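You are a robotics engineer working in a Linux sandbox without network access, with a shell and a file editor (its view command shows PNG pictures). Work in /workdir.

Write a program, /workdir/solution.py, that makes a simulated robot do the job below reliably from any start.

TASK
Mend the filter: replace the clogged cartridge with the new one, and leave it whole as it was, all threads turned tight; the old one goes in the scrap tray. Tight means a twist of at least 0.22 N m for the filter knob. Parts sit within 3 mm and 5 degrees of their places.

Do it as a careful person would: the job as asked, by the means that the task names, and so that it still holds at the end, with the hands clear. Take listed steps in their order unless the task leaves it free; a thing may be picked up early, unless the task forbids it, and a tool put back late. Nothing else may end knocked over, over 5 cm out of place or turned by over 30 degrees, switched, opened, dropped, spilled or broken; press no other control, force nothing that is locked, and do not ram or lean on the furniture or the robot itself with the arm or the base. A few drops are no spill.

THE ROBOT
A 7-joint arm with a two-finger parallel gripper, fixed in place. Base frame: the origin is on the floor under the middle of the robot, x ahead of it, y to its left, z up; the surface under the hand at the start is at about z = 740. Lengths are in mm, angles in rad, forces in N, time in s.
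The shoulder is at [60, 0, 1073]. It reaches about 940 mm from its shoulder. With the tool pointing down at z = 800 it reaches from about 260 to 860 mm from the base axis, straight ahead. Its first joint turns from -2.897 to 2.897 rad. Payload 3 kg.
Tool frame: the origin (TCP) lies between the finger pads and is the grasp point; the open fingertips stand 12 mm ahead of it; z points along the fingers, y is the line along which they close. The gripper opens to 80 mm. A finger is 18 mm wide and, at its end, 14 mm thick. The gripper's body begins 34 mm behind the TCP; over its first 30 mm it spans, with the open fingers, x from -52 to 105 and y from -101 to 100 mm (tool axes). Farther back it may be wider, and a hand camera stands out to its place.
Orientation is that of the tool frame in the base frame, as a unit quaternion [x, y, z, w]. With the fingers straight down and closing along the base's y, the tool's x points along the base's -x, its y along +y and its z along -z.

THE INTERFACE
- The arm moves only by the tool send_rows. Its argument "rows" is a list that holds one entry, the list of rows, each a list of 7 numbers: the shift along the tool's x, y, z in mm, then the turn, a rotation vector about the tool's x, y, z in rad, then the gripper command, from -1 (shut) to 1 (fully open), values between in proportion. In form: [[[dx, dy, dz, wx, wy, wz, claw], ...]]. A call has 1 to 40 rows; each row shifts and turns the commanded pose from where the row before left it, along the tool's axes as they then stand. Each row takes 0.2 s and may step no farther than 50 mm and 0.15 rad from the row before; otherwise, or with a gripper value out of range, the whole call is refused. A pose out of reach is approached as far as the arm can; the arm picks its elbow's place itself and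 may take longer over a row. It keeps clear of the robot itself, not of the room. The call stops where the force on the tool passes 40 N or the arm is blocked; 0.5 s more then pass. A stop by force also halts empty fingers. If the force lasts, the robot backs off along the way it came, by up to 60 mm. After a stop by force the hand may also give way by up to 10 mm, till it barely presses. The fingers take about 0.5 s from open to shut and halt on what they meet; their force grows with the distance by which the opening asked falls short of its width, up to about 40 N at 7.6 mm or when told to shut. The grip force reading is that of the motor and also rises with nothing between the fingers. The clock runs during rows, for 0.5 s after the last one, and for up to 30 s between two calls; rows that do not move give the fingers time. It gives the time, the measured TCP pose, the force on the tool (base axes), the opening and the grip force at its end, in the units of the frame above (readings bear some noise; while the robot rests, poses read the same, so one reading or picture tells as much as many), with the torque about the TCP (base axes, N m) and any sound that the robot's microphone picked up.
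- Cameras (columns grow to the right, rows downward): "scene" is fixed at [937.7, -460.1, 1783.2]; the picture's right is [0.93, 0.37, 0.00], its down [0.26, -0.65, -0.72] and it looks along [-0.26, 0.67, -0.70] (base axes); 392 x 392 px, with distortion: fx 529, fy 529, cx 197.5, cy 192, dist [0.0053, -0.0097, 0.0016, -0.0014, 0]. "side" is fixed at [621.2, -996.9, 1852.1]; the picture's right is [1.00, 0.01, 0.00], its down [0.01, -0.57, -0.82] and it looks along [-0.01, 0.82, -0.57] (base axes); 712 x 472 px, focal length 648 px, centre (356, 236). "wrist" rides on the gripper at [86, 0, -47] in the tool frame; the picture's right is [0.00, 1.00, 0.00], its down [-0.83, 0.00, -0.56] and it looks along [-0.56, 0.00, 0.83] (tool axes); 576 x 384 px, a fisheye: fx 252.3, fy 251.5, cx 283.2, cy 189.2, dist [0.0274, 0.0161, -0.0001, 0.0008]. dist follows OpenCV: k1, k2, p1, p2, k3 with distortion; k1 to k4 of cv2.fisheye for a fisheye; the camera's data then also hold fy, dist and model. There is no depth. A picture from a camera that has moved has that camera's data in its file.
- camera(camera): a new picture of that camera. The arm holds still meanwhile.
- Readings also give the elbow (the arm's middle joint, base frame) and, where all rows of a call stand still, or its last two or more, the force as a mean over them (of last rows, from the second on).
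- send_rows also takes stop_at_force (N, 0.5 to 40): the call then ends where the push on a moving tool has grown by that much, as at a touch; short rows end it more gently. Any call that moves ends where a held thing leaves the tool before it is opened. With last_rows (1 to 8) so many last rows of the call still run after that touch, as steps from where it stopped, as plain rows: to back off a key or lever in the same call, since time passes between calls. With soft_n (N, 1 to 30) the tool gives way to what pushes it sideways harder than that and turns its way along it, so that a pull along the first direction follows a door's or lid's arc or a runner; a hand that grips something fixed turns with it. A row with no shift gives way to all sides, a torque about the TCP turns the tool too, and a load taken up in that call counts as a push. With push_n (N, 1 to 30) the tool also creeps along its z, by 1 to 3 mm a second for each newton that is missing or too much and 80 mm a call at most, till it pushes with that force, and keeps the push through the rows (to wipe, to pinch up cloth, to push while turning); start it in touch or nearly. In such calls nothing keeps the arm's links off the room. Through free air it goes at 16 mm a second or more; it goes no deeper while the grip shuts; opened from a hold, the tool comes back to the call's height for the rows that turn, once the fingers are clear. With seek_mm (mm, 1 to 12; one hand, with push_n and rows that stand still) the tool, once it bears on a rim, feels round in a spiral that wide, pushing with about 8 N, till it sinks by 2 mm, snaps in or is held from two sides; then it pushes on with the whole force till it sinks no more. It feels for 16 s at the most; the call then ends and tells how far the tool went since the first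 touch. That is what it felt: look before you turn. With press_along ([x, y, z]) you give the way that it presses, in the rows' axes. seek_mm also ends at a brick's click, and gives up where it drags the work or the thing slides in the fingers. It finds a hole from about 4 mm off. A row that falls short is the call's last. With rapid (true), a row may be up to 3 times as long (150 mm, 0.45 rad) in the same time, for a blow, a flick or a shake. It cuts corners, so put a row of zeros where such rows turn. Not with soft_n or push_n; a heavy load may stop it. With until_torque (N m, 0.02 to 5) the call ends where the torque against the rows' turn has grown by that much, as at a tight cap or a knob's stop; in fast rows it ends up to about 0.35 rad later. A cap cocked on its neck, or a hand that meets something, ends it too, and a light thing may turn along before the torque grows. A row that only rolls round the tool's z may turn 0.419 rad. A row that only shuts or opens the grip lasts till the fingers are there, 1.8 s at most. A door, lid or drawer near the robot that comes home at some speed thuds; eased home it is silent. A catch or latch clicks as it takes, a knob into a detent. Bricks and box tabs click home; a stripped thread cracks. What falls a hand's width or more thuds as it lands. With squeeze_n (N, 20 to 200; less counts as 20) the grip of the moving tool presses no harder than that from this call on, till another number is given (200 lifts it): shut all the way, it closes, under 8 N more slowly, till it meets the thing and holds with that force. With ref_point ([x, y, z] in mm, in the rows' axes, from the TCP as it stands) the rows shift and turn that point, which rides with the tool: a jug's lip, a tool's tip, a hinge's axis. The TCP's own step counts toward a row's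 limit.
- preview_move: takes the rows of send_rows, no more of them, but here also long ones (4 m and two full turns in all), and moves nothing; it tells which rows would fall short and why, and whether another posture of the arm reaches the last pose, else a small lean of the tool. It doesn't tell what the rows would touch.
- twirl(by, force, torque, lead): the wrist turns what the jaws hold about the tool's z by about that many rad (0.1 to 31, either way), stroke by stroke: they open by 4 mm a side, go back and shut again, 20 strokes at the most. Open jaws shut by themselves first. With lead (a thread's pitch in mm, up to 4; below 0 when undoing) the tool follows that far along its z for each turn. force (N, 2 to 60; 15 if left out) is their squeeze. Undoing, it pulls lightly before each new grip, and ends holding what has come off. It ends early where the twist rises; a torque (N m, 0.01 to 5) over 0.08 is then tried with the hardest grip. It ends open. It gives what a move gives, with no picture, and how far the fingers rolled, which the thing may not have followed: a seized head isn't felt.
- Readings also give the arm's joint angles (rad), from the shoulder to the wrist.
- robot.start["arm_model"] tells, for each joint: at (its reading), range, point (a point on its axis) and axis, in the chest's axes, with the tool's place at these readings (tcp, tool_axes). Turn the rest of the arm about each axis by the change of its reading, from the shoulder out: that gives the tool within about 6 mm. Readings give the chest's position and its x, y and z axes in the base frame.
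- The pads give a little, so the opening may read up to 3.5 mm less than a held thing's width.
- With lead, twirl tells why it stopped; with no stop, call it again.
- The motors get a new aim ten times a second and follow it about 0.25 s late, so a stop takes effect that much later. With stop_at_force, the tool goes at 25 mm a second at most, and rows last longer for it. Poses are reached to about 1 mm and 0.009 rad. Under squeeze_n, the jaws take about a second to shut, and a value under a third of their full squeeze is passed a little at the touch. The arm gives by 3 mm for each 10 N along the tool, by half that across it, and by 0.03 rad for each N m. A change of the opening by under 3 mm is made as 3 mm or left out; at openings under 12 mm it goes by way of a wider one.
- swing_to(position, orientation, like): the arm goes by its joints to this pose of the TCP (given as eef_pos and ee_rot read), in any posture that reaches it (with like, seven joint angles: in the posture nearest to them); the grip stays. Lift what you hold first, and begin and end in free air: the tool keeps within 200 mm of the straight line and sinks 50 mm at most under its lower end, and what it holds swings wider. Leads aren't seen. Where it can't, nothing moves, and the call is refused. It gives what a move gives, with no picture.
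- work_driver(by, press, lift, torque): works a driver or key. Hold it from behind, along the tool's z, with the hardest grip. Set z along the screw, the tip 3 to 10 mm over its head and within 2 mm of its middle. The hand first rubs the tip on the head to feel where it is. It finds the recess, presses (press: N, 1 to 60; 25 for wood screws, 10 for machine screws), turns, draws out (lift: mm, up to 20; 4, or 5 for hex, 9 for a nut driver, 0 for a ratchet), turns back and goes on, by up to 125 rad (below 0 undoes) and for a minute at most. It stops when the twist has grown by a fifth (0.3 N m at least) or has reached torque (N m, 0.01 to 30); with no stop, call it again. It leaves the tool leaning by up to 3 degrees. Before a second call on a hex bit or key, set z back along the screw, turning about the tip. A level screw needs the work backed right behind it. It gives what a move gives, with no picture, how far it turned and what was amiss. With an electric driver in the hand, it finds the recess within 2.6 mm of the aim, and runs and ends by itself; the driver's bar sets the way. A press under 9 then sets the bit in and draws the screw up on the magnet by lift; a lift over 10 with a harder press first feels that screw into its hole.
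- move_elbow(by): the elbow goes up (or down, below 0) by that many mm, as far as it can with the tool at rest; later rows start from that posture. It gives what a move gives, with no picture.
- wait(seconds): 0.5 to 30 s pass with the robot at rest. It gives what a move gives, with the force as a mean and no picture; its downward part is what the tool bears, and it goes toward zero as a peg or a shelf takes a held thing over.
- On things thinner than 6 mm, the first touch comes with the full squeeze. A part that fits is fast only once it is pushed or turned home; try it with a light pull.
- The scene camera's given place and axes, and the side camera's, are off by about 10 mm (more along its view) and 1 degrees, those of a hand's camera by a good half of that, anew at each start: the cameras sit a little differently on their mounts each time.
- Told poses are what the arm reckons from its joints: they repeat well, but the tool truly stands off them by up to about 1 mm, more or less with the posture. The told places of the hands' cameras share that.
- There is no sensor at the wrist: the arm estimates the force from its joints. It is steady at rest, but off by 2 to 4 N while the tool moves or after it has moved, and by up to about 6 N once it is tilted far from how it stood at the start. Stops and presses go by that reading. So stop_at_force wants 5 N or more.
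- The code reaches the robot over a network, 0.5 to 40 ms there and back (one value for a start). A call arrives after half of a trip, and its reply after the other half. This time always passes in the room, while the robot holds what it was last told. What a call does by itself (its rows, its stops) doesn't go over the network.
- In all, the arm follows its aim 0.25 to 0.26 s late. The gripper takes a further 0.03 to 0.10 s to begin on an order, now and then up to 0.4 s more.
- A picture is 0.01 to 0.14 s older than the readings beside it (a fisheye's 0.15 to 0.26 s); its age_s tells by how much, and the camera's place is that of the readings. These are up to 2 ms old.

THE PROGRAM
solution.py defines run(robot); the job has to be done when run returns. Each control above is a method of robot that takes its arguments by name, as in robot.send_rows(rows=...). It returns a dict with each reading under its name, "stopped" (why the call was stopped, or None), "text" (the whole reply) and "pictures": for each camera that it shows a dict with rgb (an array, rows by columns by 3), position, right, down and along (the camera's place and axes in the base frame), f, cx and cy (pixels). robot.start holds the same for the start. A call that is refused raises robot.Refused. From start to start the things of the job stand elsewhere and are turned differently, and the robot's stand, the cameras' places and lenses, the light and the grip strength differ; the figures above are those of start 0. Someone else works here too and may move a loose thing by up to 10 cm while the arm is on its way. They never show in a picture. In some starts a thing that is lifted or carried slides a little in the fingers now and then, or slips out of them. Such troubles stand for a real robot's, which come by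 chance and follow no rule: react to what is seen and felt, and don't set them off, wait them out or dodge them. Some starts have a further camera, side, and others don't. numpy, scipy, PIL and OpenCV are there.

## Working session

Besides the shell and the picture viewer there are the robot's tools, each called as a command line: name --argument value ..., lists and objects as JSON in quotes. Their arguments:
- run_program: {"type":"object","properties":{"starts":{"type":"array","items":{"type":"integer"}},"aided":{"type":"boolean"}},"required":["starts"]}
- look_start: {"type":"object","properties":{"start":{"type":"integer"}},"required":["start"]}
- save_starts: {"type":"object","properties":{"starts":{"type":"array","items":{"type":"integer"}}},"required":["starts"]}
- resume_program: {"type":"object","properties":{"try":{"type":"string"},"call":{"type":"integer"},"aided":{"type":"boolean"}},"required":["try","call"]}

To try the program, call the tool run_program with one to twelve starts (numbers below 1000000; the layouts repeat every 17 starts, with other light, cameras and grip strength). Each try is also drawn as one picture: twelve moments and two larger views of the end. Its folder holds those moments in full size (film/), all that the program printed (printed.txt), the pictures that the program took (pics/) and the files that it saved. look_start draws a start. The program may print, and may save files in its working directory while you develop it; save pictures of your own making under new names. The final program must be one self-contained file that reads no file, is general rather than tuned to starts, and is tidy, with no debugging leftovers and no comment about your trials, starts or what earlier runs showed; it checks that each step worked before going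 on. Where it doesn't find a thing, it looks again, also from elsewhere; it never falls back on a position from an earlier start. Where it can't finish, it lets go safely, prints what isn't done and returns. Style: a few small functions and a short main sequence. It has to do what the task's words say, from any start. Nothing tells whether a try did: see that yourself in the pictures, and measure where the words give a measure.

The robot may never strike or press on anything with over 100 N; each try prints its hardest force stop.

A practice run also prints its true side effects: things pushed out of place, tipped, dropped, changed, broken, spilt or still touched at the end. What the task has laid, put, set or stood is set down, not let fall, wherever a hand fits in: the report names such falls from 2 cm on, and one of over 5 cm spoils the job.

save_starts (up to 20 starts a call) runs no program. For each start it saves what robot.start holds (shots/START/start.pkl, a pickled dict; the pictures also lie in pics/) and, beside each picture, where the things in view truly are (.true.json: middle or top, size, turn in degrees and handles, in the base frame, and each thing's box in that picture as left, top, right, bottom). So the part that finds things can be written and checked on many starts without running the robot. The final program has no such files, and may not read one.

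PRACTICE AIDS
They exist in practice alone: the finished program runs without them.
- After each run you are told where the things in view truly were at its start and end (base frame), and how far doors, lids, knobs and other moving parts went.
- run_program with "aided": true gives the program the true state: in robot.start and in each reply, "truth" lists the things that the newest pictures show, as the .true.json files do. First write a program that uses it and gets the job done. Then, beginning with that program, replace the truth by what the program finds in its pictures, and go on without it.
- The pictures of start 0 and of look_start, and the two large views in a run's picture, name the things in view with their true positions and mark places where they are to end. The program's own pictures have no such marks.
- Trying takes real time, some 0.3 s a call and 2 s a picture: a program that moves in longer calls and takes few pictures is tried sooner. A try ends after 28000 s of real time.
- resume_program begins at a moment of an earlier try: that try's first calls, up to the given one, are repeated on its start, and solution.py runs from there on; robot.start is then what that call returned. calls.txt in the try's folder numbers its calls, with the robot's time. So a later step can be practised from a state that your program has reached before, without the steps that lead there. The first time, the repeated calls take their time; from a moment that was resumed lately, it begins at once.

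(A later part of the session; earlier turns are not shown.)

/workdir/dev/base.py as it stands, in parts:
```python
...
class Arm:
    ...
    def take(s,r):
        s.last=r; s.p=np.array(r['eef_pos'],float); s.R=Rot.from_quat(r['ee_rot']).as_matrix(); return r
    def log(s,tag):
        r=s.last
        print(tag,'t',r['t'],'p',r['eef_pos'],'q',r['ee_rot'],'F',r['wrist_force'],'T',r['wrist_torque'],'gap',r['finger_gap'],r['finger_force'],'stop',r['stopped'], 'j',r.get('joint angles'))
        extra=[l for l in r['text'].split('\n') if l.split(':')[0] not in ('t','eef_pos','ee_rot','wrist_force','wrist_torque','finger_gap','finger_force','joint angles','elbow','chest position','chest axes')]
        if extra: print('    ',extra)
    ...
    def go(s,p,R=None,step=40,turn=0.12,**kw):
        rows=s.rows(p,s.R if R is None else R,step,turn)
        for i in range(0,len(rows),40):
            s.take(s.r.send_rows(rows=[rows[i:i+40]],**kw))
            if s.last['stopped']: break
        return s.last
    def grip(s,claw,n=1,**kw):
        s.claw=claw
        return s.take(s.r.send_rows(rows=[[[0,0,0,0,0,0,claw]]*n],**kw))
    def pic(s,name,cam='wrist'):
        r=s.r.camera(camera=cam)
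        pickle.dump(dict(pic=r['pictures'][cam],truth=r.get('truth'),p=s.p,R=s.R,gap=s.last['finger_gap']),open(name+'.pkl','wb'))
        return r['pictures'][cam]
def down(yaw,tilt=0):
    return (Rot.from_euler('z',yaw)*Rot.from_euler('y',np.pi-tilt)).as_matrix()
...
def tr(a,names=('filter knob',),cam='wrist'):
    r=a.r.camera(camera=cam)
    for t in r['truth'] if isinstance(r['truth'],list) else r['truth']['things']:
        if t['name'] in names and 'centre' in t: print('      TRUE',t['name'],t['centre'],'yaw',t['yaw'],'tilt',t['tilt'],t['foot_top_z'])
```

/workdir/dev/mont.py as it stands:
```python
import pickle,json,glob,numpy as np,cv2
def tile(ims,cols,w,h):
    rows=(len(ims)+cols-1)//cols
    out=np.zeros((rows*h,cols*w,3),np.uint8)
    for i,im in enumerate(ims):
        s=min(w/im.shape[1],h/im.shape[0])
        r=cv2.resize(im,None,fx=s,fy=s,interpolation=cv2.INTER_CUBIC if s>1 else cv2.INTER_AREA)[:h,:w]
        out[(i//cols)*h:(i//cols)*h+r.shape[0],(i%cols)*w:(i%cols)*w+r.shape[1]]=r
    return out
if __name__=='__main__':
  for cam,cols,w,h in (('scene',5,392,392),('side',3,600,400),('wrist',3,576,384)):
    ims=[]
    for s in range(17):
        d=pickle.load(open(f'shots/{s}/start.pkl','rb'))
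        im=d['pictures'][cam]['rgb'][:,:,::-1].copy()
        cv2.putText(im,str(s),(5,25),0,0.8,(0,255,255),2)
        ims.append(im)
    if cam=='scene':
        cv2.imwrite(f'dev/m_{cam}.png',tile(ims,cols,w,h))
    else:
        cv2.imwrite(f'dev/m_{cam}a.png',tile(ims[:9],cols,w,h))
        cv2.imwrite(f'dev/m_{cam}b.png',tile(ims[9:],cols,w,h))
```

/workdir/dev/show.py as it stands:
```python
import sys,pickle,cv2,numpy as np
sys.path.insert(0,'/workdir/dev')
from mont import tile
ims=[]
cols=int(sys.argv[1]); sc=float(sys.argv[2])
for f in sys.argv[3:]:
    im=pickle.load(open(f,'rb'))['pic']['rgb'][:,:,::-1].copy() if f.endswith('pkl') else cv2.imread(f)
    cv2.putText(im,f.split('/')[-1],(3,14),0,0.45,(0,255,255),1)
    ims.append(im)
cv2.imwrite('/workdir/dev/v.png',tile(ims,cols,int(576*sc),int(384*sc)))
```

View /workdir/dev/v.png

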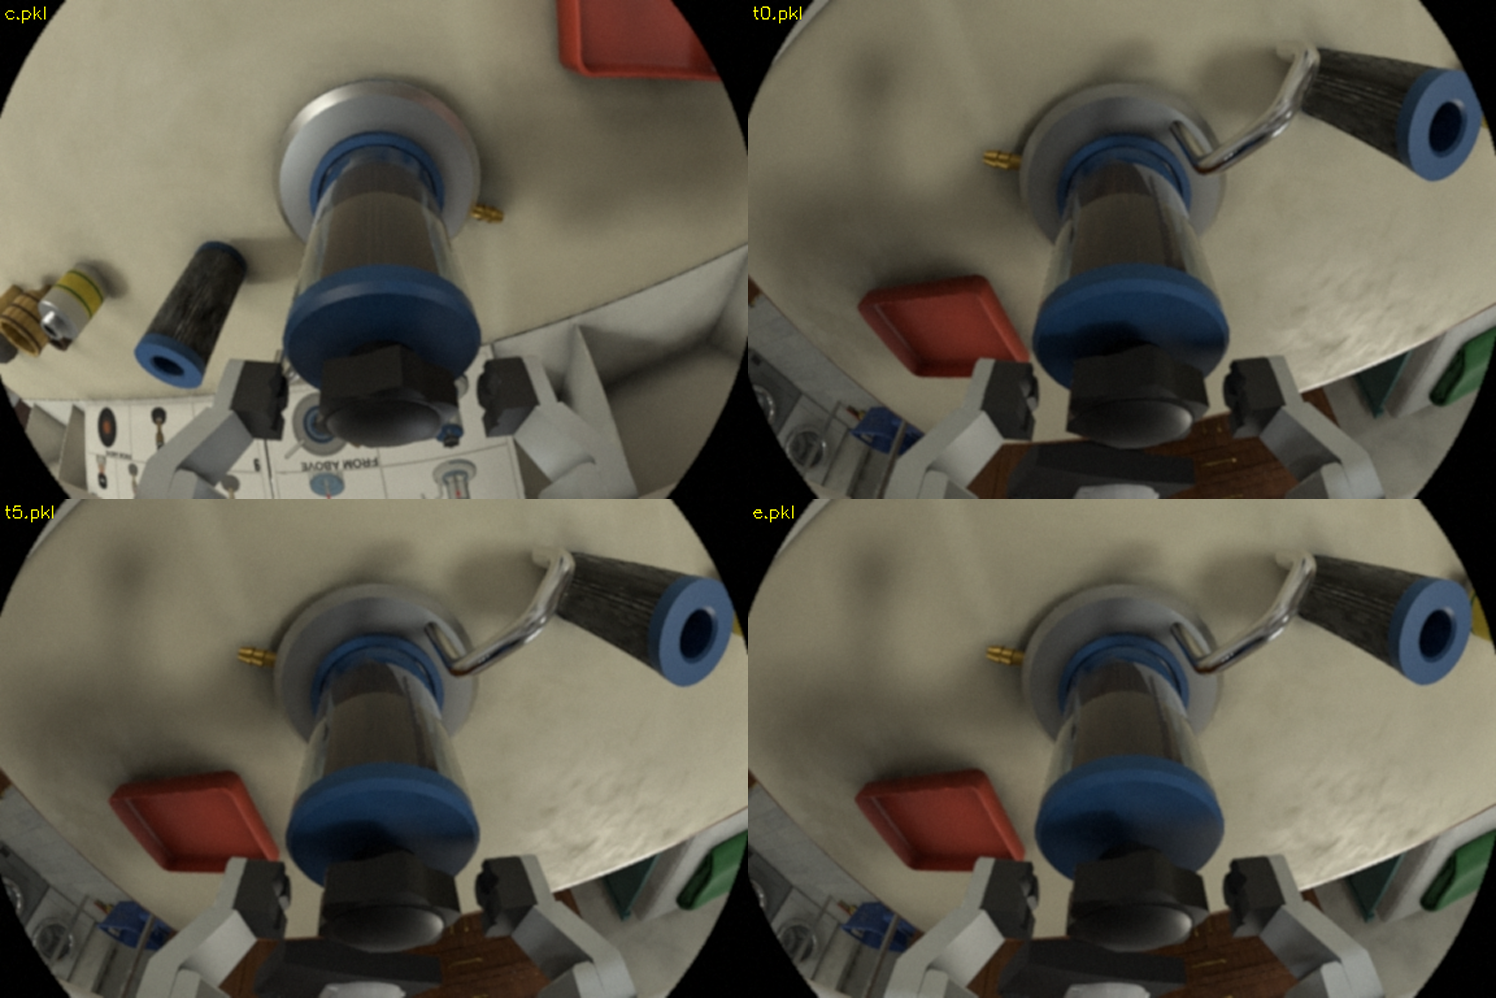

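```bash
cd /workdir; cat dev/base.py > solution.py; cat >> solution.py <<'E'
def run(robot):
    a=Arm(robot); a.claw=0.37
    Z=np.array([0,0,1.])
    for i in range(4):
        a.take(robot.twirl(by=-18.85,force=30,lead=-1.0)); a.log('tw%d'%i); tr(a)
        if a.last['finger_gap']<45: break
    a.pic('e')
E
```

```text
(no output)
```

resume_program --try "runs/003_start0" --call 31 --aided true

```text
start 0: the program ran to its end; ended at 245 s after 3 calls; force stops 0; side effects: wf knob is still touched; picture: runs/004_start0/film.png
truly, at the start (base frame, mm): cartridge middle [816.0, 221.0, 789.0], turned -83.0 degrees; clear filter housing middle [704.0, 301.0, 818.0], turned -45.0 degrees; filter knob middle [704.0, 301.0, 883.0], turned -45.0 degrees; clogged cartridge middle [704.0, 301.0, 813.0], turned -45.0 degrees; scrap tray top [509.0, 391.0, 744.0], turned -55.0 degrees; scrap tray middle [509.0, 391.0, 752.0], turned -55.0 degrees
truly, at the end (base frame, mm): cartridge middle [816.0, 221.0, 789.0], turned -83.0 degrees; clear filter housing middle [703.0, 301.0, 818.0], turned -45.0 degrees; filter knob middle [703.0, 300.0, 895.0], turned 165.0 degrees; clogged cartridge middle [703.0, 300.0, 813.0], turned -45.0 degrees; scrap tray top [509.0, 391.0, 744.0], turned -55.0 degrees; filter base middle [711.0, 295.0, 813.0], turned -45.0 degrees; scrap tray middle [509.0, 391.0, 752.0], turned -55.0 degrees; filter leaflet middle [961.0, 445.0, 873.0], turned -45.0 degrees; torch canister middle [905.0, 85.0, 775.0], turned -45.0 degrees; syrup caddy leaflet middle [722.0, 687.0, 873.0], turned 135.0 degrees; torch basket middle [965.0, 18.0, 775.0], turned -45.0 degrees
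tw0 t 245.0 p [703.0, 299.4, 898.7] q [0.88, 0.476, 0.004, 0.004] F [-0.4, -0.5, -1.1] T [0.22, -0.29, 0.12] gap 35.9 26.8 stop it has come off its thread and is still held j [-0.11, 0.824, 0.714, 1.504, -0.604, 1.031, -3.375]
     ['fingers rolled: -3.665', 'strokes: 2', 'stopped: it has come off its thread and is still held']
      TRUE filter knob [703.0, 300.0, 895.0] yaw 165.0 tilt 1 [883.0, 906.0]
```

```bash
cd /workdir; cat dev/base.py > solution.py; cat >> solution.py <<'E'
ALL=('filter knob','clear filter housing','clogged cartridge','cartridge','filter base')
def run(robot):
    a=Arm(robot); a.claw=-1
    Z=np.array([0,0,1.])
    F=np.array([703.3,300.5,0.]); C=np.array([816,221,0.])
    yaw=np.arctan2(F[1],F[0]-60); u=np.array([np.cos(yaw),np.sin(yaw),0]); v=np.cross(Z,u)
    a.go(a.p+Z*40,step=10); a.log('lift')
    a.go(F+Z*950,down(yaw)); a.log('turn'); a.pic('k1')
    K=F-u*130-v*30; H=F-u*60-v*150
    a.go(K+Z*950); a.go(K+Z*775); a.log('above')
    a.go(K+Z*750,step=3,stop_at_force=6); a.log('touch'); tr(a)
    a.grip(0.5); a.log('open'); tr(a)
    a.go(K+Z*830); a.pic('k2'); a.go(K+Z*950); a.claw=1
    a.go(F+u*60+Z*950); a.pic('h1')
    a.go(F+Z*920); a.pic('h2')
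    a.go(F+Z*864,step=15);a.go(F+Z*864); a.log('at housing'); a.pic('h3')
    a.grip(-1,squeeze_n=30); a.log('grip'); tr(a,ALL)
    a.go(F+Z*880,step=3); a.log('lift1'); tr(a,ALL)
    a.go(F+Z*1005,step=15); a.log('lift2'); tr(a,ALL); a.pic('h4')
    a.go(H+Z*1005); a.go(H+Z*860); a.log('above')
    a.go(H+Z*830,step=3,stop_at_force=6); a.log('touch'); tr(a,ALL)
    a.grip(1); a.log('open'); a.go(H+Z*920);tr(a,ALL); a.pic('h5')
    a.go(H+u*60+Z*930); a.pic('h6')
    a.go(F+u*60+Z*950); a.pic('c1')
    a.go(F+Z*920); a.pic('c2')
    a.go(F+Z*858,step=15);a.go(F+Z*858); a.log('at cart'); a.pic('c3')
    a.grip(-1,squeeze_n=25); a.log('grip'); tr(a,ALL)
    a.go(F+Z*880,step=3); a.log('lift1'); tr(a,ALL)
    a.go(F+Z*1000,step=15); a.log('lift2'); tr(a,ALL); a.pic('c4')
    T=np.array([509,391,0.])
    a.go(T+Z*1000); a.go(T+Z*860); a.log('above')
    a.go(T+Z*825,step=3,stop_at_force=6); a.log('touch'); tr(a,ALL)
    a.grip(1); a.log('open'); a.go(T+Z*920);tr(a,ALL); a.pic('c5')
    a.go(F+u*60+Z*950); a.pic('b1')
    a.go(F+Z*930); a.pic('b2')
    a.go(F-u*60+Z*930); a.go(F-u*60+Z*850); a.pic('b3'); a.go(F-u*60+Z*950)
E
```

```text
(no output)
```

resume_program --try "runs/004_start0" --call 34 --aided true

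```text
start 0: the program ran to its end; ended at 298 s after 67 calls; force stops 0; side effects: none; picture: runs/005_start0/film.png
truly, at the start (base frame, mm): cartridge middle [816.0, 221.0, 789.0], turned -83.0 degrees; clear filter housing middle [704.0, 301.0, 818.0], turned -45.0 degrees; filter knob middle [704.0, 301.0, 883.0], turned -45.0 degrees; clogged cartridge middle [704.0, 301.0, 813.0], turned -45.0 degrees; scrap tray top [509.0, 391.0, 744.0], turned -55.0 degrees; scrap tray middle [509.0, 391.0, 752.0], turned -55.0 degrees
truly, at the end (base frame, mm): cartridge middle [843.0, 223.0, 789.0], turned -95.0 degrees; clear filter housing middle [794.0, 232.0, 769.0], turned 174.0 degrees; filter knob middle [599.0, 219.0, 751.0], turned -166.0 degrees; clogged cartridge middle [509.0, 391.0, 793.0], turned -47.0 degrees; scrap tray top [509.0, 391.0, 744.0], turned -55.0 degrees; filter base middle [711.0, 295.0, 813.0], turned -45.0 degrees; scrap tray middle [509.0, 391.0, 752.0], turned -55.0 degrees; torch canister middle [905.0, 85.0, 775.0], turned -45.0 degrees; filter leaflet middle [961.0, 445.0, 873.0], turned -45.0 degrees; syrup caddy leaflet middle [722.0, 687.0, 873.0], turned 135.0 degrees; torch basket middle [965.0, 18.0, 775.0], turned -45.0 degrees
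0.675, 0.005, 0.001] F [0.8, -0.3, -0.8] T [0.04, -0.07, 0.02] gap 43.6 22.8 stop None j [-0.407, 1.318, 1.602, 1.372, -1.332, 1.641, -3.644]
     ["joints allow a turn about the tool's z of: [5.934, 0.0]"]
      TRUE cartridge [843.0, 223.0, 789.0] yaw -95.0 tilt 0 [740.0, 838.0]
      TRUE clear filter housing [794.0, 232.0, 769.0] yaw 174.0 tilt 89 [727.0, 810.0]
      TRUE filter knob [599.0, 219.0, 751.0] yaw -166.0 tilt 0 [740.0, 762.0]
      TRUE clogged cartridge [703.0, 301.0, 954.0] yaw -44.0 tilt 0 [905.0, 1003.0]
      TRUE filter base [711.0, 295.0, 813.0] yaw -45.0 tilt 0 [740.0, 886.0]
above t 287.6 p [508.3, 391.6, 859.6] q [0.738, 0.675, 0.007, 0.0] F [1.3, 0.5, -0.5] T [0.06, 0.08, 0.09] gap 43.3 21.6 stop None j [-0.468, 1.414, 1.471, 1.953, -1.473, 1.41, -3.152]
     ["joints allow a turn about the tool's z of: [5.236, -0.349]"]
touch t 290.1 p [509.1, 391.5, 838.6] q [0.738, 0.675, 0.006, 0.0] F [0.6, -0.6, 1.2] T [0.02, -0.05, 0.1] gap 43.3 21.7 stop stopped in row 10: the force on the tool changed by as much as was asked; the commanded pose now lies on the row's line, as far along as the tool got j [-0.459, 1.422, 1.429, 1.946, -1.492, 1.377, -3.152]
     ["joints allow a turn about the tool's z of: [5.236, -0.349]", "stopped in row 10: the force on the tool changed by as much as was asked; the commanded pose now lies on the row's line, as far along as the tool got"]
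      TRUE cartridge [843.0, 223.0, 789.0] yaw -95.0 tilt 0 [740.0, 838.0]
      TRUE clear filter housing [794.0, 232.0, 769.0] yaw 174.0 tilt 89 [727.0, 810.0]
      TRUE filter knob [599.0, 219.0, 751.0] yaw -166.0 tilt 0 [740.0, 762.0]
      TRUE clogged cartridge [509.0, 391.0, 793.0] yaw -47.0 tilt 0 [744.0, 842.0]
      TRUE filter base [711.0, 295.0, 813.0] yaw -45.0 tilt 0 [740.0, 886.0]
open t 291.0 p [509.1, 391.5, 838.6] q [0.738, 0.675, 0.006, 0.0] F [0.8, -0.2, 0.6] T [0.03, -0.05, 0.1] gap 80.1 0.0 stop None j [-0.459, 1.422, 1.429, 1.946, -1.492, 1.377, -3.152]
     ['mean force: [0.66, -0.18, 0.63]', "joints allow a turn about the tool's z of: [5.236, -0.349]"]
      TRUE cartridge [843.0, 223.0, 789.0] yaw -95.0 tilt 0 [740.0, 838.0]
      TRUE clear filter housing [794.0, 232.0, 769.0] yaw 174.0 tilt 89 [727.0, 810.0]
      TRUE filter knob [599.0, 219.0, 751.0] yaw -166.0 tilt 0 [740.0, 762.0]
      TRUE clogged cartridge [509.0, 391.0, 793.0] yaw -47.0 tilt 0 [744.0, 842.0]
      TRUE filter base [711.0, 295.0, 813.0] yaw -45.0 tilt 0 [740.0, 886.0]
```

```bash
cd /workdir; grep -v "joints allow a turn about the tool's z of: [^,]*, [^,]*\"\]$" runs/005_start0/printed.txt | grep -v "filter base\|TRUE cartridge" | cut -c1-330 | head -40
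```

```text
lift t 246.3 p [702.5, 299.2, 938.7] q [0.88, 0.476, 0.004, 0.004] F [-0.8, -0.2, -1.1] T [0.08, -0.34, -0.13] gap 35.6 39.2 stop None j [-0.126, 0.77, 0.744, 1.492, -0.569, 1.093, -3.393]
turn t 248.0 p [703.7, 298.7, 941.6] q [0.731, 0.682, 0.001, 0.004] F [1.3, 1.4, -2.4] T [-0.06, -0.19, -0.07] gap 35.6 39.2 stop None j [-0.422, 1.436, 1.604, 1.417, -1.452, 1.621, -3.643]
above t 250.8 p [598.0, 218.2, 774.1] q [0.731, 0.682, 0.003, 0.002] F [-0.3, -0.5, -2.4] T [0.02, -0.17, 0.31] gap 35.6 39.7 stop None j [-0.778, 1.417, 1.286, 1.969, -1.541, 1.246, -3.478]
touch t 253.2 p [598.6, 218.4, 755.1] q [0.731, 0.682, 0.003, 0.002] F [0.4, 0.3, -0.9] T [0.11, -0.16, 0.24] gap 35.6 39.5 stop stopped in row 9: the force on the tool changed by as much as was asked; the commanded pose now lies on the row's line, as far along as the tool got j [-0.761, 1.428, 1.25, 1.95, -1.56, 1.216, -3.477]
     ["joints allow a turn about the tool's z of: [5.585, 0.0]", "stopped in row 9: the force on the tool changed by as much as was asked; the commanded pose now lies on the row's line, as far along as the tool got"]
      TRUE filter knob [599.0, 219.0, 751.0] yaw -166.0 tilt 1 [740.0, 762.0]
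open t 254.2 p [598.6, 218.4, 755.1] q [0.731, 0.682, 0.003, 0.002] F [0.3, 0.3, -1.1] T [0.1, -0.17, 0.25] gap 59.6 0.0 stop None j [-0.761, 1.428, 1.25, 1.95, -1.56, 1.216, -3.477]
      TRUE filter knob [599.0, 219.0, 751.0] yaw -166.0 tilt 0 [740.0, 762.0]
at housing t 260.4 p [703.6, 300.7, 864.1] q [0.73, 0.683, 0.004, 0.004] F [-0.5, -1.2, 0.5] T [0.21, -0.27, 0.1] gap 79.6 0.0 stop None j [-0.422, 1.459, 1.454, 1.443, -1.454, 1.464, -3.636]
grip t 261.9 p [703.6, 300.6, 864.0] q [0.73, 0.683, 0.004, 0.004] F [-0.7, -1.6, 0.5] T [0.26, -0.3, 0.11] gap 57.6 27.9 stop None j [-0.422, 1.459, 1.454, 1.443, -1.454, 1.464, -3.636]
      TRUE clear filter housing [704.0, 300.0, 818.0] yaw -45.0 tilt 0 [764.0, 872.0]
      TRUE filter knob [599.0, 219.0, 751.0] yaw -166.0 tilt 0 [740.0, 762.0]
      TRUE clogged cartridge [703.0, 300.0, 813.0] yaw -45.0 tilt 0 [764.0, 862.0]
lift1 t 263.6 p [703.5, 301.0, 880.6] q [0.73, 0.683, 0.004, 0.004] F [0.3, -1.8, -2.9] T [0.23, -0.2, -0.12] gap 57.6 27.4 stop None j [-0.424, 1.435, 1.466, 1.443, -1.433, 1.48, -3.637]
      TRUE clear filter housing [703.0, 301.0, 835.0] yaw -45.0 tilt 0 [781.0, 889.0]
      TRUE filter knob [599.0, 219.0, 751.0] yaw -166.0 tilt 0 [740.0, 762.0]
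      TRUE clogged cartridge [703.0, 300.0, 813.0] yaw -45.0 tilt 0 [764.0, 862.0]
lift2 t 266.0 p [703.7, 298.0, 989.6] q [0.733, 0.68, 0.002, 0.001] F [1.0, 0.5, -2.3] T [0.17, -0.01, 0.24] gap 57.9 29.0 stop None j [-0.396, 1.48, 1.754, 1.375, -1.52, 1.763, -3.644]
      TRUE clear filter housing [703.0, 298.0, 943.0] yaw -46.0 tilt 0 [889.0, 998.0]
      TRUE filter knob [599.0, 219.0, 751.0] yaw -166.0 tilt 0 [740.0, 762.0]
      TRUE clogged cartridge [703.0, 300.0, 813.0] yaw -45.0 tilt 0 [764.0, 862.0]
above t 267.4 p [705.0, 280.0, 981.4] q [0.736, 0.677, 0.002, 0.001] F [2.0, 0.0, -1.5] T [0.17, 0.13, 0.13] gap 57.9 29.2 stop None j [-0.44, 1.511, 1.768, 1.417, -1.546, 1.772, -3.644]
touch t 272.1 p [705.1, 253.2, 953.5] q [0.738, 0.674, 0.006, 0.0] F [0.5, 1.5, -0.6] T [-0.15, -0.14, 0.19] gap 57.6 27.9 stop stopped in row 8: the force on the tool changed by as much as was asked; the commanded pose now lies on the row's line, as far along as the tool got j [-0.529, 1.541, 1.733, 1.501, -1.557, 1.723, -3.646
     ["joints allow a turn about the tool's z of: [5.76, 0.0]", "stopped in row 8: the force on the tool changed by as much as was asked; the commanded pose now lies on the row's line, as far along as the tool got"]
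      TRUE clear filter housing [706.0, 271.0, 910.0] yaw -42.0 tilt 21 [845.0, 975.0]
      TRUE filter knob [599.0, 219.0, 751.0] yaw -166.0 tilt 0 [740.0, 762.0]
      TRUE clogged cartridge [704.0, 301.0, 813.0] yaw -45.0 tilt 0 [764.0, 862.0]
open t 273.1 p [705.2, 253.2, 953.6] q [0.738, 0.674, 0.006, 0.0] F [0.5, 1.2, 0.6] T [-0.1, -0.13, 0.19] gap 79.6 0.0 stop None j [-0.529, 1.541, 1.731, 1.501, -1.557, 1.723, -3.646]
      TRUE clear filter housing [794.0, 232.0, 769.0] yaw 174.0 tilt 89 [727.0, 810.0]
      TRUE filter knob [599.0, 219.0, 751.0] yaw -166.0 tilt 0 [740.0, 762.0]
      TRUE clogged cartridge [703.0, 301.0, 813.0] yaw -44.0 tilt 0 [764.0, 862.0]
at cart t 278.4 p [703.1, 301.1, 858.7] q [0.738, 0.675, 0.006, 0.0] F [-1.0, -0.1, -1.1] T [0.16, -0.13, 0.26] gap 79.6 0.0 stop None j [-0.426, 1.475, 1.457, 1.447, -1.466, 1.459, -3.613]
grip t 280.3 p [703.2, 301.0, 858.6] q [0.738, 0.674, 0.006, 0.0] F [-0.9, -0.2, -1.1] T [0.17, -0.12, 0.26] gap 43.6 22.3 stop None j [-0.426, 1.477, 1.457, 1.445, -1.466, 1.461, -3.613]
      TRUE clear filter housing [794.0, 232.0, 769.0] yaw 174.0 tilt 89 [727.0, 810.0]
      TRUE filter knob [599.0, 219.0, 751.0] yaw -166.0 tilt 0 [740.0, 762.0]
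      TRUE clogged cartridge [703.0, 301.0, 813.0] yaw -44.0 tilt 0 [764.0, 862.0]
lift1 t 282.4 p [703.5, 300.8, 880.4] q [0.738, 0.674, 0.006, 0.0] F [0.7, -0.2, -2.0] T [0.15, 0.03, -0.05] gap 43.6 22.7 stop None j [-0.428, 1.443, 1.475, 1.445, -1.436, 1.482, -3.616]
      TRUE clear filter housing [794.0, 232.0, 769.0] yaw 174.0 tilt 89 [727.0, 810.0]
      TRUE filter knob [599.0, 219.0, 751.0] yaw -166.0 tilt 0 [740.0, 762.0]
      TRUE clogged cartridge [703.0, 301.0, 835.0] yaw -44.0 tilt 0 [786.0, 884.0]
```

View /workdir/runs/005_start0/film.png

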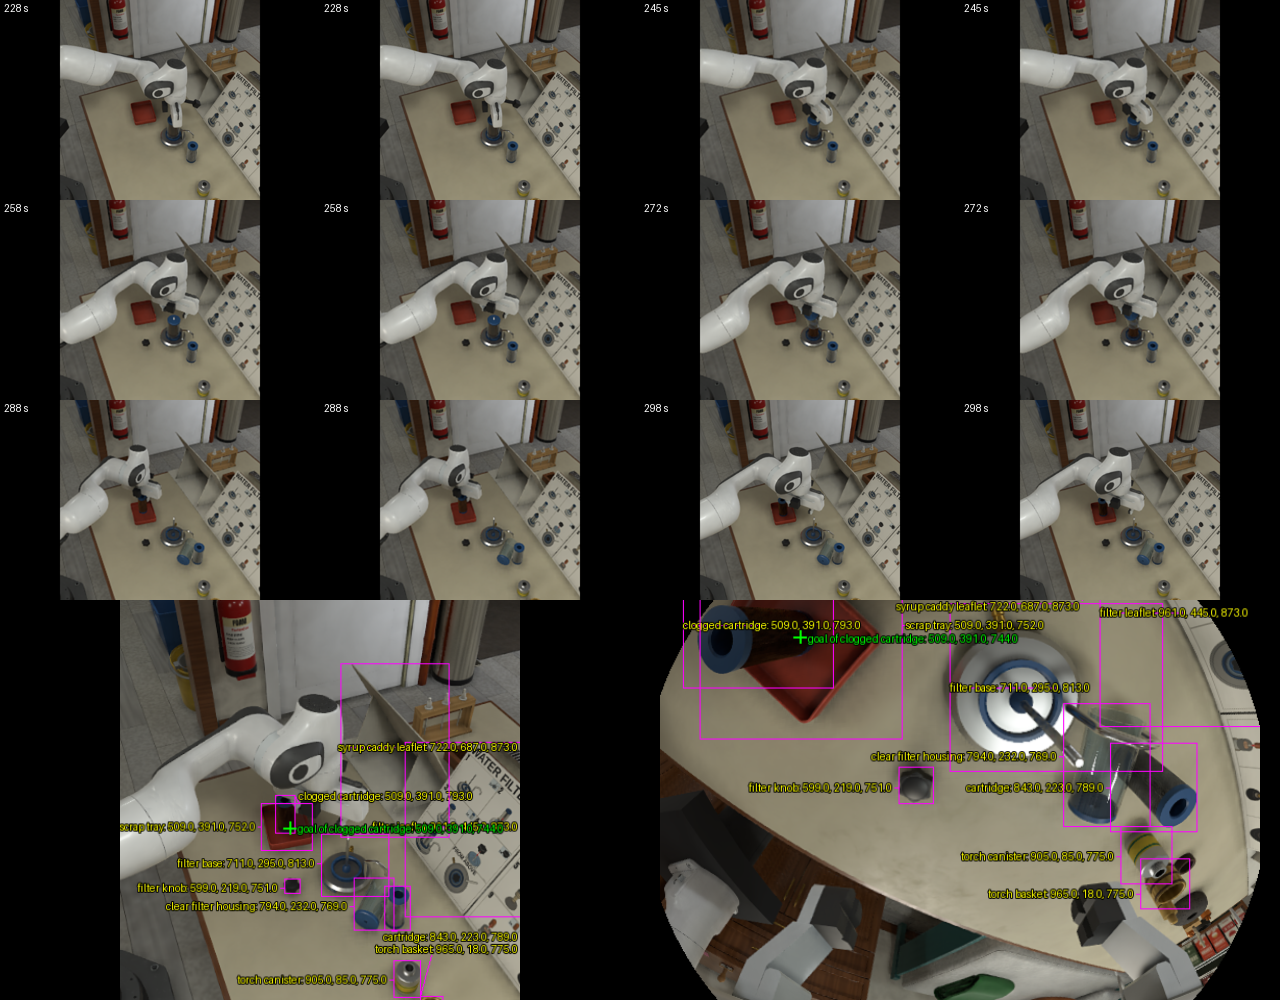

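```bash
cd /workdir; python3 dev/show.py 3 1.1 runs/005_start0/{k1,k2,h1,h3,h4,c1,c4,b1,b2}.pkl
```

```text
(no output)
```

View /workdir/dev/v.png

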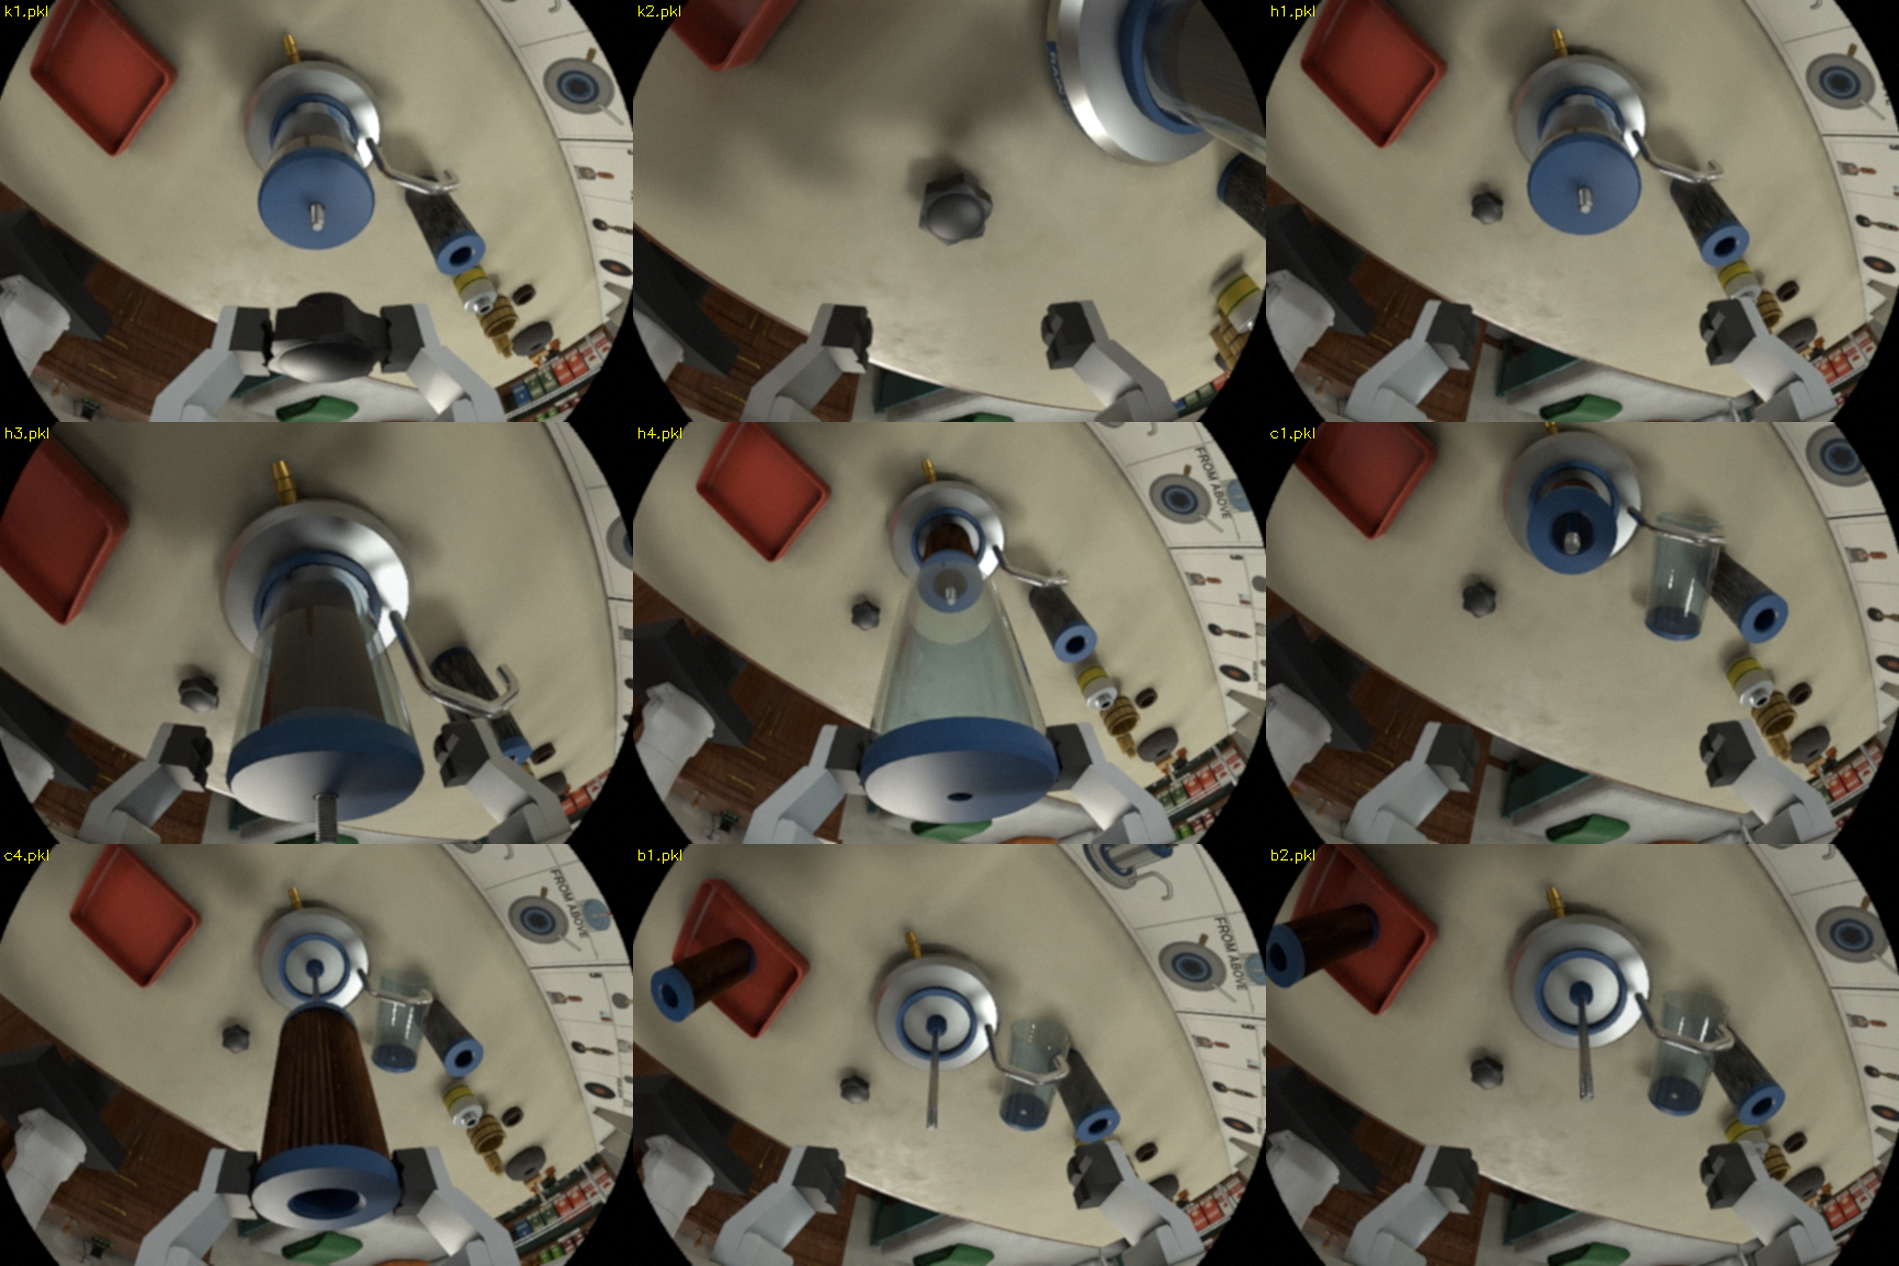

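```bash
cd /workdir; python3 - <<'E'
s=open('dev/base.py').read()
s=s.replace("'chest position','chest axes')]","'chest position','chest axes','mean force',\"joints allow a turn about the tool's z of\")]")
s=s.replace("'stop',r['stopped'], 'j',r.get('joint angles'))","'j3,7',r['joint angles'][2],r['joint angles'][6])")
open('dev/base.py','w').write(s)
E
cat dev/base.py > solution.py; cat >> solution.py <<'E'
ALL=('filter knob','filter base')
def roll(a,by,dz=0,n=None,**kw):
    n=n or int(np.ceil(abs(by)/0.14))
    return a.take(a.r.send_rows(rows=[[[0,0,dz/n,0,0,by/n,a.claw]]*n],**kw))
def run(robot):
    a=Arm(robot); a.claw=-1
    Z=np.array([0,0,1.])
    F=np.array([703.2,299.8,0.])
    a.go(a.p+Z*30,step=10); a.log('lift')
    roll(a,2.0); a.log('roll')
    for i in range(3):
        a.go(F+Z*915); a.log('fine')
    a.go(F+Z*885,step=2,stop_at_force=6); a.log('touch'); tr(a,ALL)
    for i in range(5):
        a.take(robot.twirl(by=15,force=30,lead=1.0,torque=0.3)); a.log('tw%d'%i); tr(a,ALL)
        if a.last['stopped']: break
    a.claw=a.last['finger_gap']/40-1
    a.grip(a.claw,3); a.log('rest')
    a.grip(-1,3,squeeze_n=200); a.log('shut')
    for i in range(6):
        roll(a,0.02); a.grip(-1,3); a.log('r')
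    tr(a,ALL)
    a.grip(0.4,3); a.log('open')
E
```

```text
(no output)
```

resume_program --try "runs/004_start0" --call 34 --aided true

```text
start 0: the program ran to its end; ended at 431 s after 29 calls; force stops 0; side effects: none; picture: runs/006_start0/film.png
truly, at the start (base frame, mm): cartridge middle [816.0, 221.0, 789.0], turned -83.0 degrees; clear filter housing middle [704.0, 301.0, 818.0], turned -45.0 degrees; filter knob middle [704.0, 301.0, 883.0], turned -45.0 degrees; clogged cartridge middle [704.0, 301.0, 813.0], turned -45.0 degrees; scrap tray top [509.0, 391.0, 744.0], turned -55.0 degrees; scrap tray middle [509.0, 391.0, 752.0], turned -55.0 degrees
truly, at the end (base frame, mm): cartridge middle [816.0, 221.0, 789.0], turned -83.0 degrees; clear filter housing middle [704.0, 299.0, 818.0], turned -46.0 degrees; filter knob middle [704.0, 299.0, 883.0], turned 26.0 degrees; clogged cartridge middle [704.0, 299.0, 813.0], turned -46.0 degrees; scrap tray top [509.0, 391.0, 744.0], turned -55.0 degrees; filter base middle [711.0, 293.0, 813.0], turned -46.0 degrees; scrap tray middle [509.0, 391.0, 752.0], turned -55.0 degrees; filter leaflet middle [961.0, 445.0, 873.0], turned -45.0 degrees; torch canister middle [905.0, 85.0, 775.0], turned -45.0 degrees; syrup caddy leaflet middle [722.0, 687.0, 873.0], turned 135.0 degrees; torch basket middle [965.0, 18.0, 775.0], turned -45.0 degrees
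45.0 tilt 0 [740.0, 886.0]
tw0 t 312.4 p [702.9, 299.5, 890.8] q [0.157, 0.988, 0.001, 0.006] F [-0.6, -1.8, -1.4] T [0.31, -0.29, 0.03] gap 54.8 0.0 j3,7 -0.014 0.75
     ['fingers rolled: 14.992', 'strokes: 6']
      TRUE filter knob [704.0, 300.0, 887.0] yaw -90.0 tilt 0 [876.0, 898.0]
      TRUE filter base [711.0, 295.0, 813.0] yaw -45.0 tilt 0 [740.0, 886.0]
tw1 t 377.1 p [703.1, 299.2, 889.5] q [-0.195, 0.981, -0.005, 0.006] F [1.2, -2.1, -0.8] T [0.49, -0.05, 0.04] gap 54.8 0.1 j3,7 0.117 0.11
     ['fingers rolled: 14.992', 'strokes: 6']
      TRUE filter knob [704.0, 300.0, 884.0] yaw 131.0 tilt 0 [873.0, 895.0]
      TRUE filter base [711.0, 295.0, 813.0] yaw -45.0 tilt 0 [740.0, 886.0]
tw2 t 416.6 p [703.4, 298.5, 888.5] q [0.122, 0.992, -0.006, 0.01] F [0.6, 0.6, -1.6] T [0.2, -0.19, 0.02] gap 55.0 0.1 j3,7 0.002 0.7
     ['fingers rolled: 7.54', 'strokes: 5', 'stopped: the twist at the wrist rose to the torque asked for']
      TRUE filter knob [704.0, 299.0, 883.0] yaw 32.0 tilt 0 [872.0, 894.0]
      TRUE filter base [712.0, 294.0, 813.0] yaw -44.0 tilt 0 [740.0, 886.0]
rest t 417.8 p [703.4, 298.5, 888.6] q [0.122, 0.992, -0.006, 0.01] F [0.5, 0.5, -1.6] T [0.21, -0.21, 0.03] gap 55.0 0.2 j3,7 0.002 0.7
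shut t 419.1 p [703.4, 298.5, 888.6] q [0.122, 0.992, -0.006, 0.01] F [0.4, 0.5, -1.5] T [0.29, -0.2, 0.01] gap 36.7 40.4 j3,7 0.002 0.7
r t 420.9 p [703.4, 298.5, 888.6] q [0.126, 0.992, -0.006, 0.01] F [0.3, 0.5, -1.5] T [0.21, -0.22, 0.37] gap 36.7 40.3 j3,7 0.002 0.707
r t 422.7 p [703.4, 298.5, 888.6] q [0.133, 0.991, -0.006, 0.01] F [1.3, 0.7, -1.7] T [0.2, -0.18, 0.49] gap 36.7 40.1 j3,7 -0.002 0.721
r t 424.5 p [703.2, 298.5, 888.6] q [0.148, 0.989, -0.006, 0.009] F [-0.1, 0.7, -0.8] T [0.14, -0.17, 0.3] gap 36.7 40.0 j3,7 -0.007 0.747
r t 426.3 p [703.1, 298.5, 888.5] q [0.157, 0.987, -0.006, 0.009] F [0.5, 0.5, -1.5] T [0.15, -0.15, 0.22] gap 36.7 39.7 j3,7 -0.01 0.766
r t 428.1 p [702.9, 298.5, 888.5] q [0.168, 0.986, -0.006, 0.009] F [0.9, 0.6, -2.2] T [0.18, -0.08, 0.31] gap 36.7 40.3 j3,7 -0.014 0.784
r t 430.0 p [702.9, 298.3, 888.5] q [0.176, 0.984, -0.006, 0.009] F [0.2, -0.8, -3.9] T [0.23, -0.14, 0.35] gap 36.7 40.1 j3,7 -0.017 0.801
      TRUE filter knob [704.0, 299.0, 883.0] yaw 26.0 tilt 0 [872.0, 894.0]
      TRUE filter base [711.0, 293.0, 813.0] yaw -46.0 tilt 0 [740.0, 886.0]
open t 431.3 p [702.9, 298.3, 888.5] q [0.181, 0.984, -0.006, 0.009] F [0.2, 0.1, -3.6] T [0.17, -0.21, 0.1] gap 55.9 0.0 j3,7 -0.019 0.808
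```

```bash
cd /workdir; cat runs/006_start0/printed.txt | head -22
```

```text
lift t 246.1 p [702.5, 298.8, 928.6] q [0.88, 0.475, 0.003, 0.004] F [1.2, -0.5, -1.2] T [0.04, -0.07, -0.08] gap 35.6 39.2 j3,7 0.737 -3.389
roll t 249.6 p [703.0, 299.3, 928.8] q [0.875, -0.483, 0.008, -0.002] F [-0.9, -1.3, -3.5] T [0.18, -0.29, 0.13] gap 35.6 39.5 j3,7 0.401 -1.527
fine t 251.1 p [703.1, 299.7, 915.3] q [0.876, -0.482, 0.007, -0.001] F [0.1, -1.7, -1.7] T [0.24, -0.11, 0.15] gap 35.6 39.7 j3,7 0.396 -1.524
fine t 252.6 p [703.0, 299.8, 915.3] q [0.876, -0.482, 0.007, -0.001] F [0.0, -1.6, -1.7] T [0.22, -0.13, 0.14] gap 35.6 39.4 j3,7 0.396 -1.524
fine t 253.3 p [703.0, 299.9, 914.1] q [0.876, -0.482, 0.007, -0.001] F [0.2, -1.4, -1.7] T [0.21, -0.1, 0.18] gap 35.6 39.8 j3,7 0.394 -1.524
touch t 256.5 p [703.3, 299.9, 893.2] q [0.876, -0.482, 0.005, 0.0] F [0.0, -0.2, 0.5] T [0.13, 0.0, 0.14] gap 35.6 39.4 j3,7 0.386 -1.52
     ["stopped in row 14: the force on the tool changed by as much as was asked; the commanded pose now lies on the row's line, as far along as the tool got"]
      TRUE filter knob [704.0, 300.0, 889.0] yaw 50.0 tilt 0 [878.0, 900.0]
      TRUE filter base [711.0, 295.0, 813.0] yaw -45.0 tilt 0 [740.0, 886.0]
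tw0 t 312.4 p [702.9, 299.5, 890.8] q [0.157, 0.988, 0.001, 0.006] F [-0.6, -1.8, -1.4] T [0.31, -0.29, 0.03] gap 54.8 0.0 j3,7 -0.014 0.75
     ['fingers rolled: 14.992', 'strokes: 6']
      TRUE filter knob [704.0, 300.0, 887.0] yaw -90.0 tilt 0 [876.0, 898.0]
      TRUE filter base [711.0, 295.0, 813.0] yaw -45.0 tilt 0 [740.0, 886.0]
tw1 t 377.1 p [703.1, 299.2, 889.5] q [-0.195, 0.981, -0.005, 0.006] F [1.2, -2.1, -0.8] T [0.49, -0.05, 0.04] gap 54.8 0.1 j3,7 0.117 0.11
     ['fingers rolled: 14.992', 'strokes: 6']
      TRUE filter knob [704.0, 300.0, 884.0] yaw 131.0 tilt 0 [873.0, 895.0]
      TRUE filter base [711.0, 295.0, 813.0] yaw -45.0 tilt 0 [740.0, 886.0]
tw2 t 416.6 p [703.4, 298.5, 888.5] q [0.122, 0.992, -0.006, 0.01] F [0.6, 0.6, -1.6] T [0.2, -0.19, 0.02] gap 55.0 0.1 j3,7 0.002 0.7
     ['fingers rolled: 7.54', 'strokes: 5', 'stopped: the twist at the wrist rose to the torque asked for']
      TRUE filter knob [704.0, 299.0, 883.0] yaw 32.0 tilt 0 [872.0, 894.0]
      TRUE filter base [712.0, 294.0, 813.0] yaw -44.0 tilt 0 [740.0, 886.0]
rest t 417.8 p [703.4, 298.5, 888.6] q [0.122, 0.992, -0.006, 0.01] F [0.5, 0.5, -1.6] T [0.21, -0.21, 0.03] gap 55.0 0.2 j3,7 0.002 0.7
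```

```bash
cd /workdir; grep -n twirl runs/006_start0/calls.txt | tail -3; cat >> dev/base.py <<'E'
def roll(a,by,dz=0,n=None,still=0,**kw):
    n=n or max(1,int(np.ceil(abs(by)/0.14)))
    return a.take(a.r.send_rows(rows=[[[0,0,dz/n,0,0,by/n,a.claw]]*n+[[0,0,0,0,0,0,a.claw]]*still],**kw))
def brief(a,tag,look=True):
    r=a.last; s=''
    if look:
        t=a.r.camera(camera='wrist')['truth']
        s=' '.join('%s %s y%s'%(x['name'][7:],[int(c) for c in x['centre']],x['yaw']) for x in t if x['name'] in('filter knob','filter base'))
    print(tag,'yaw %.1f'%np.degrees(np.arctan2(-a.R[1,0],-a.R[0,0])),'z',r['eef_pos'][2],'F',r['wrist_force'],'Tz',r['wrist_torque'][2],'gap',r['finger_gap'],s,r['stopped'] or '',r.get('sound') or r.get('sounds') or '',[l for l in r['text'].split('\n') if 'sound' in l or 'hear' in l or 'crack' in l] or '')
E
cat dev/base.py > solution.py; cat >> solution.py <<'E'
def run(robot):
    a=Arm(robot); a.claw=0.37
    a.grip(-1,3,squeeze_n=200); brief(a,'shut')
    roll(a,0,5,n=3,still=2); brief(a,'press')
    for i in range(5):
        roll(a,-0.02,still=2); brief(a,'back')
    for i in range(3):
        roll(a,-0.15,still=2); brief(a,'back')
    for i in range(22):
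        roll(a,0.05 if i<17 else 0.2,still=2); brief(a,'r')
    a.grip(0.4,3); brief(a,'open')
E
```

```text
42:42 312.4 s twirl
44:44 377.1 s twirl
46:46 416.6 s twirl
```

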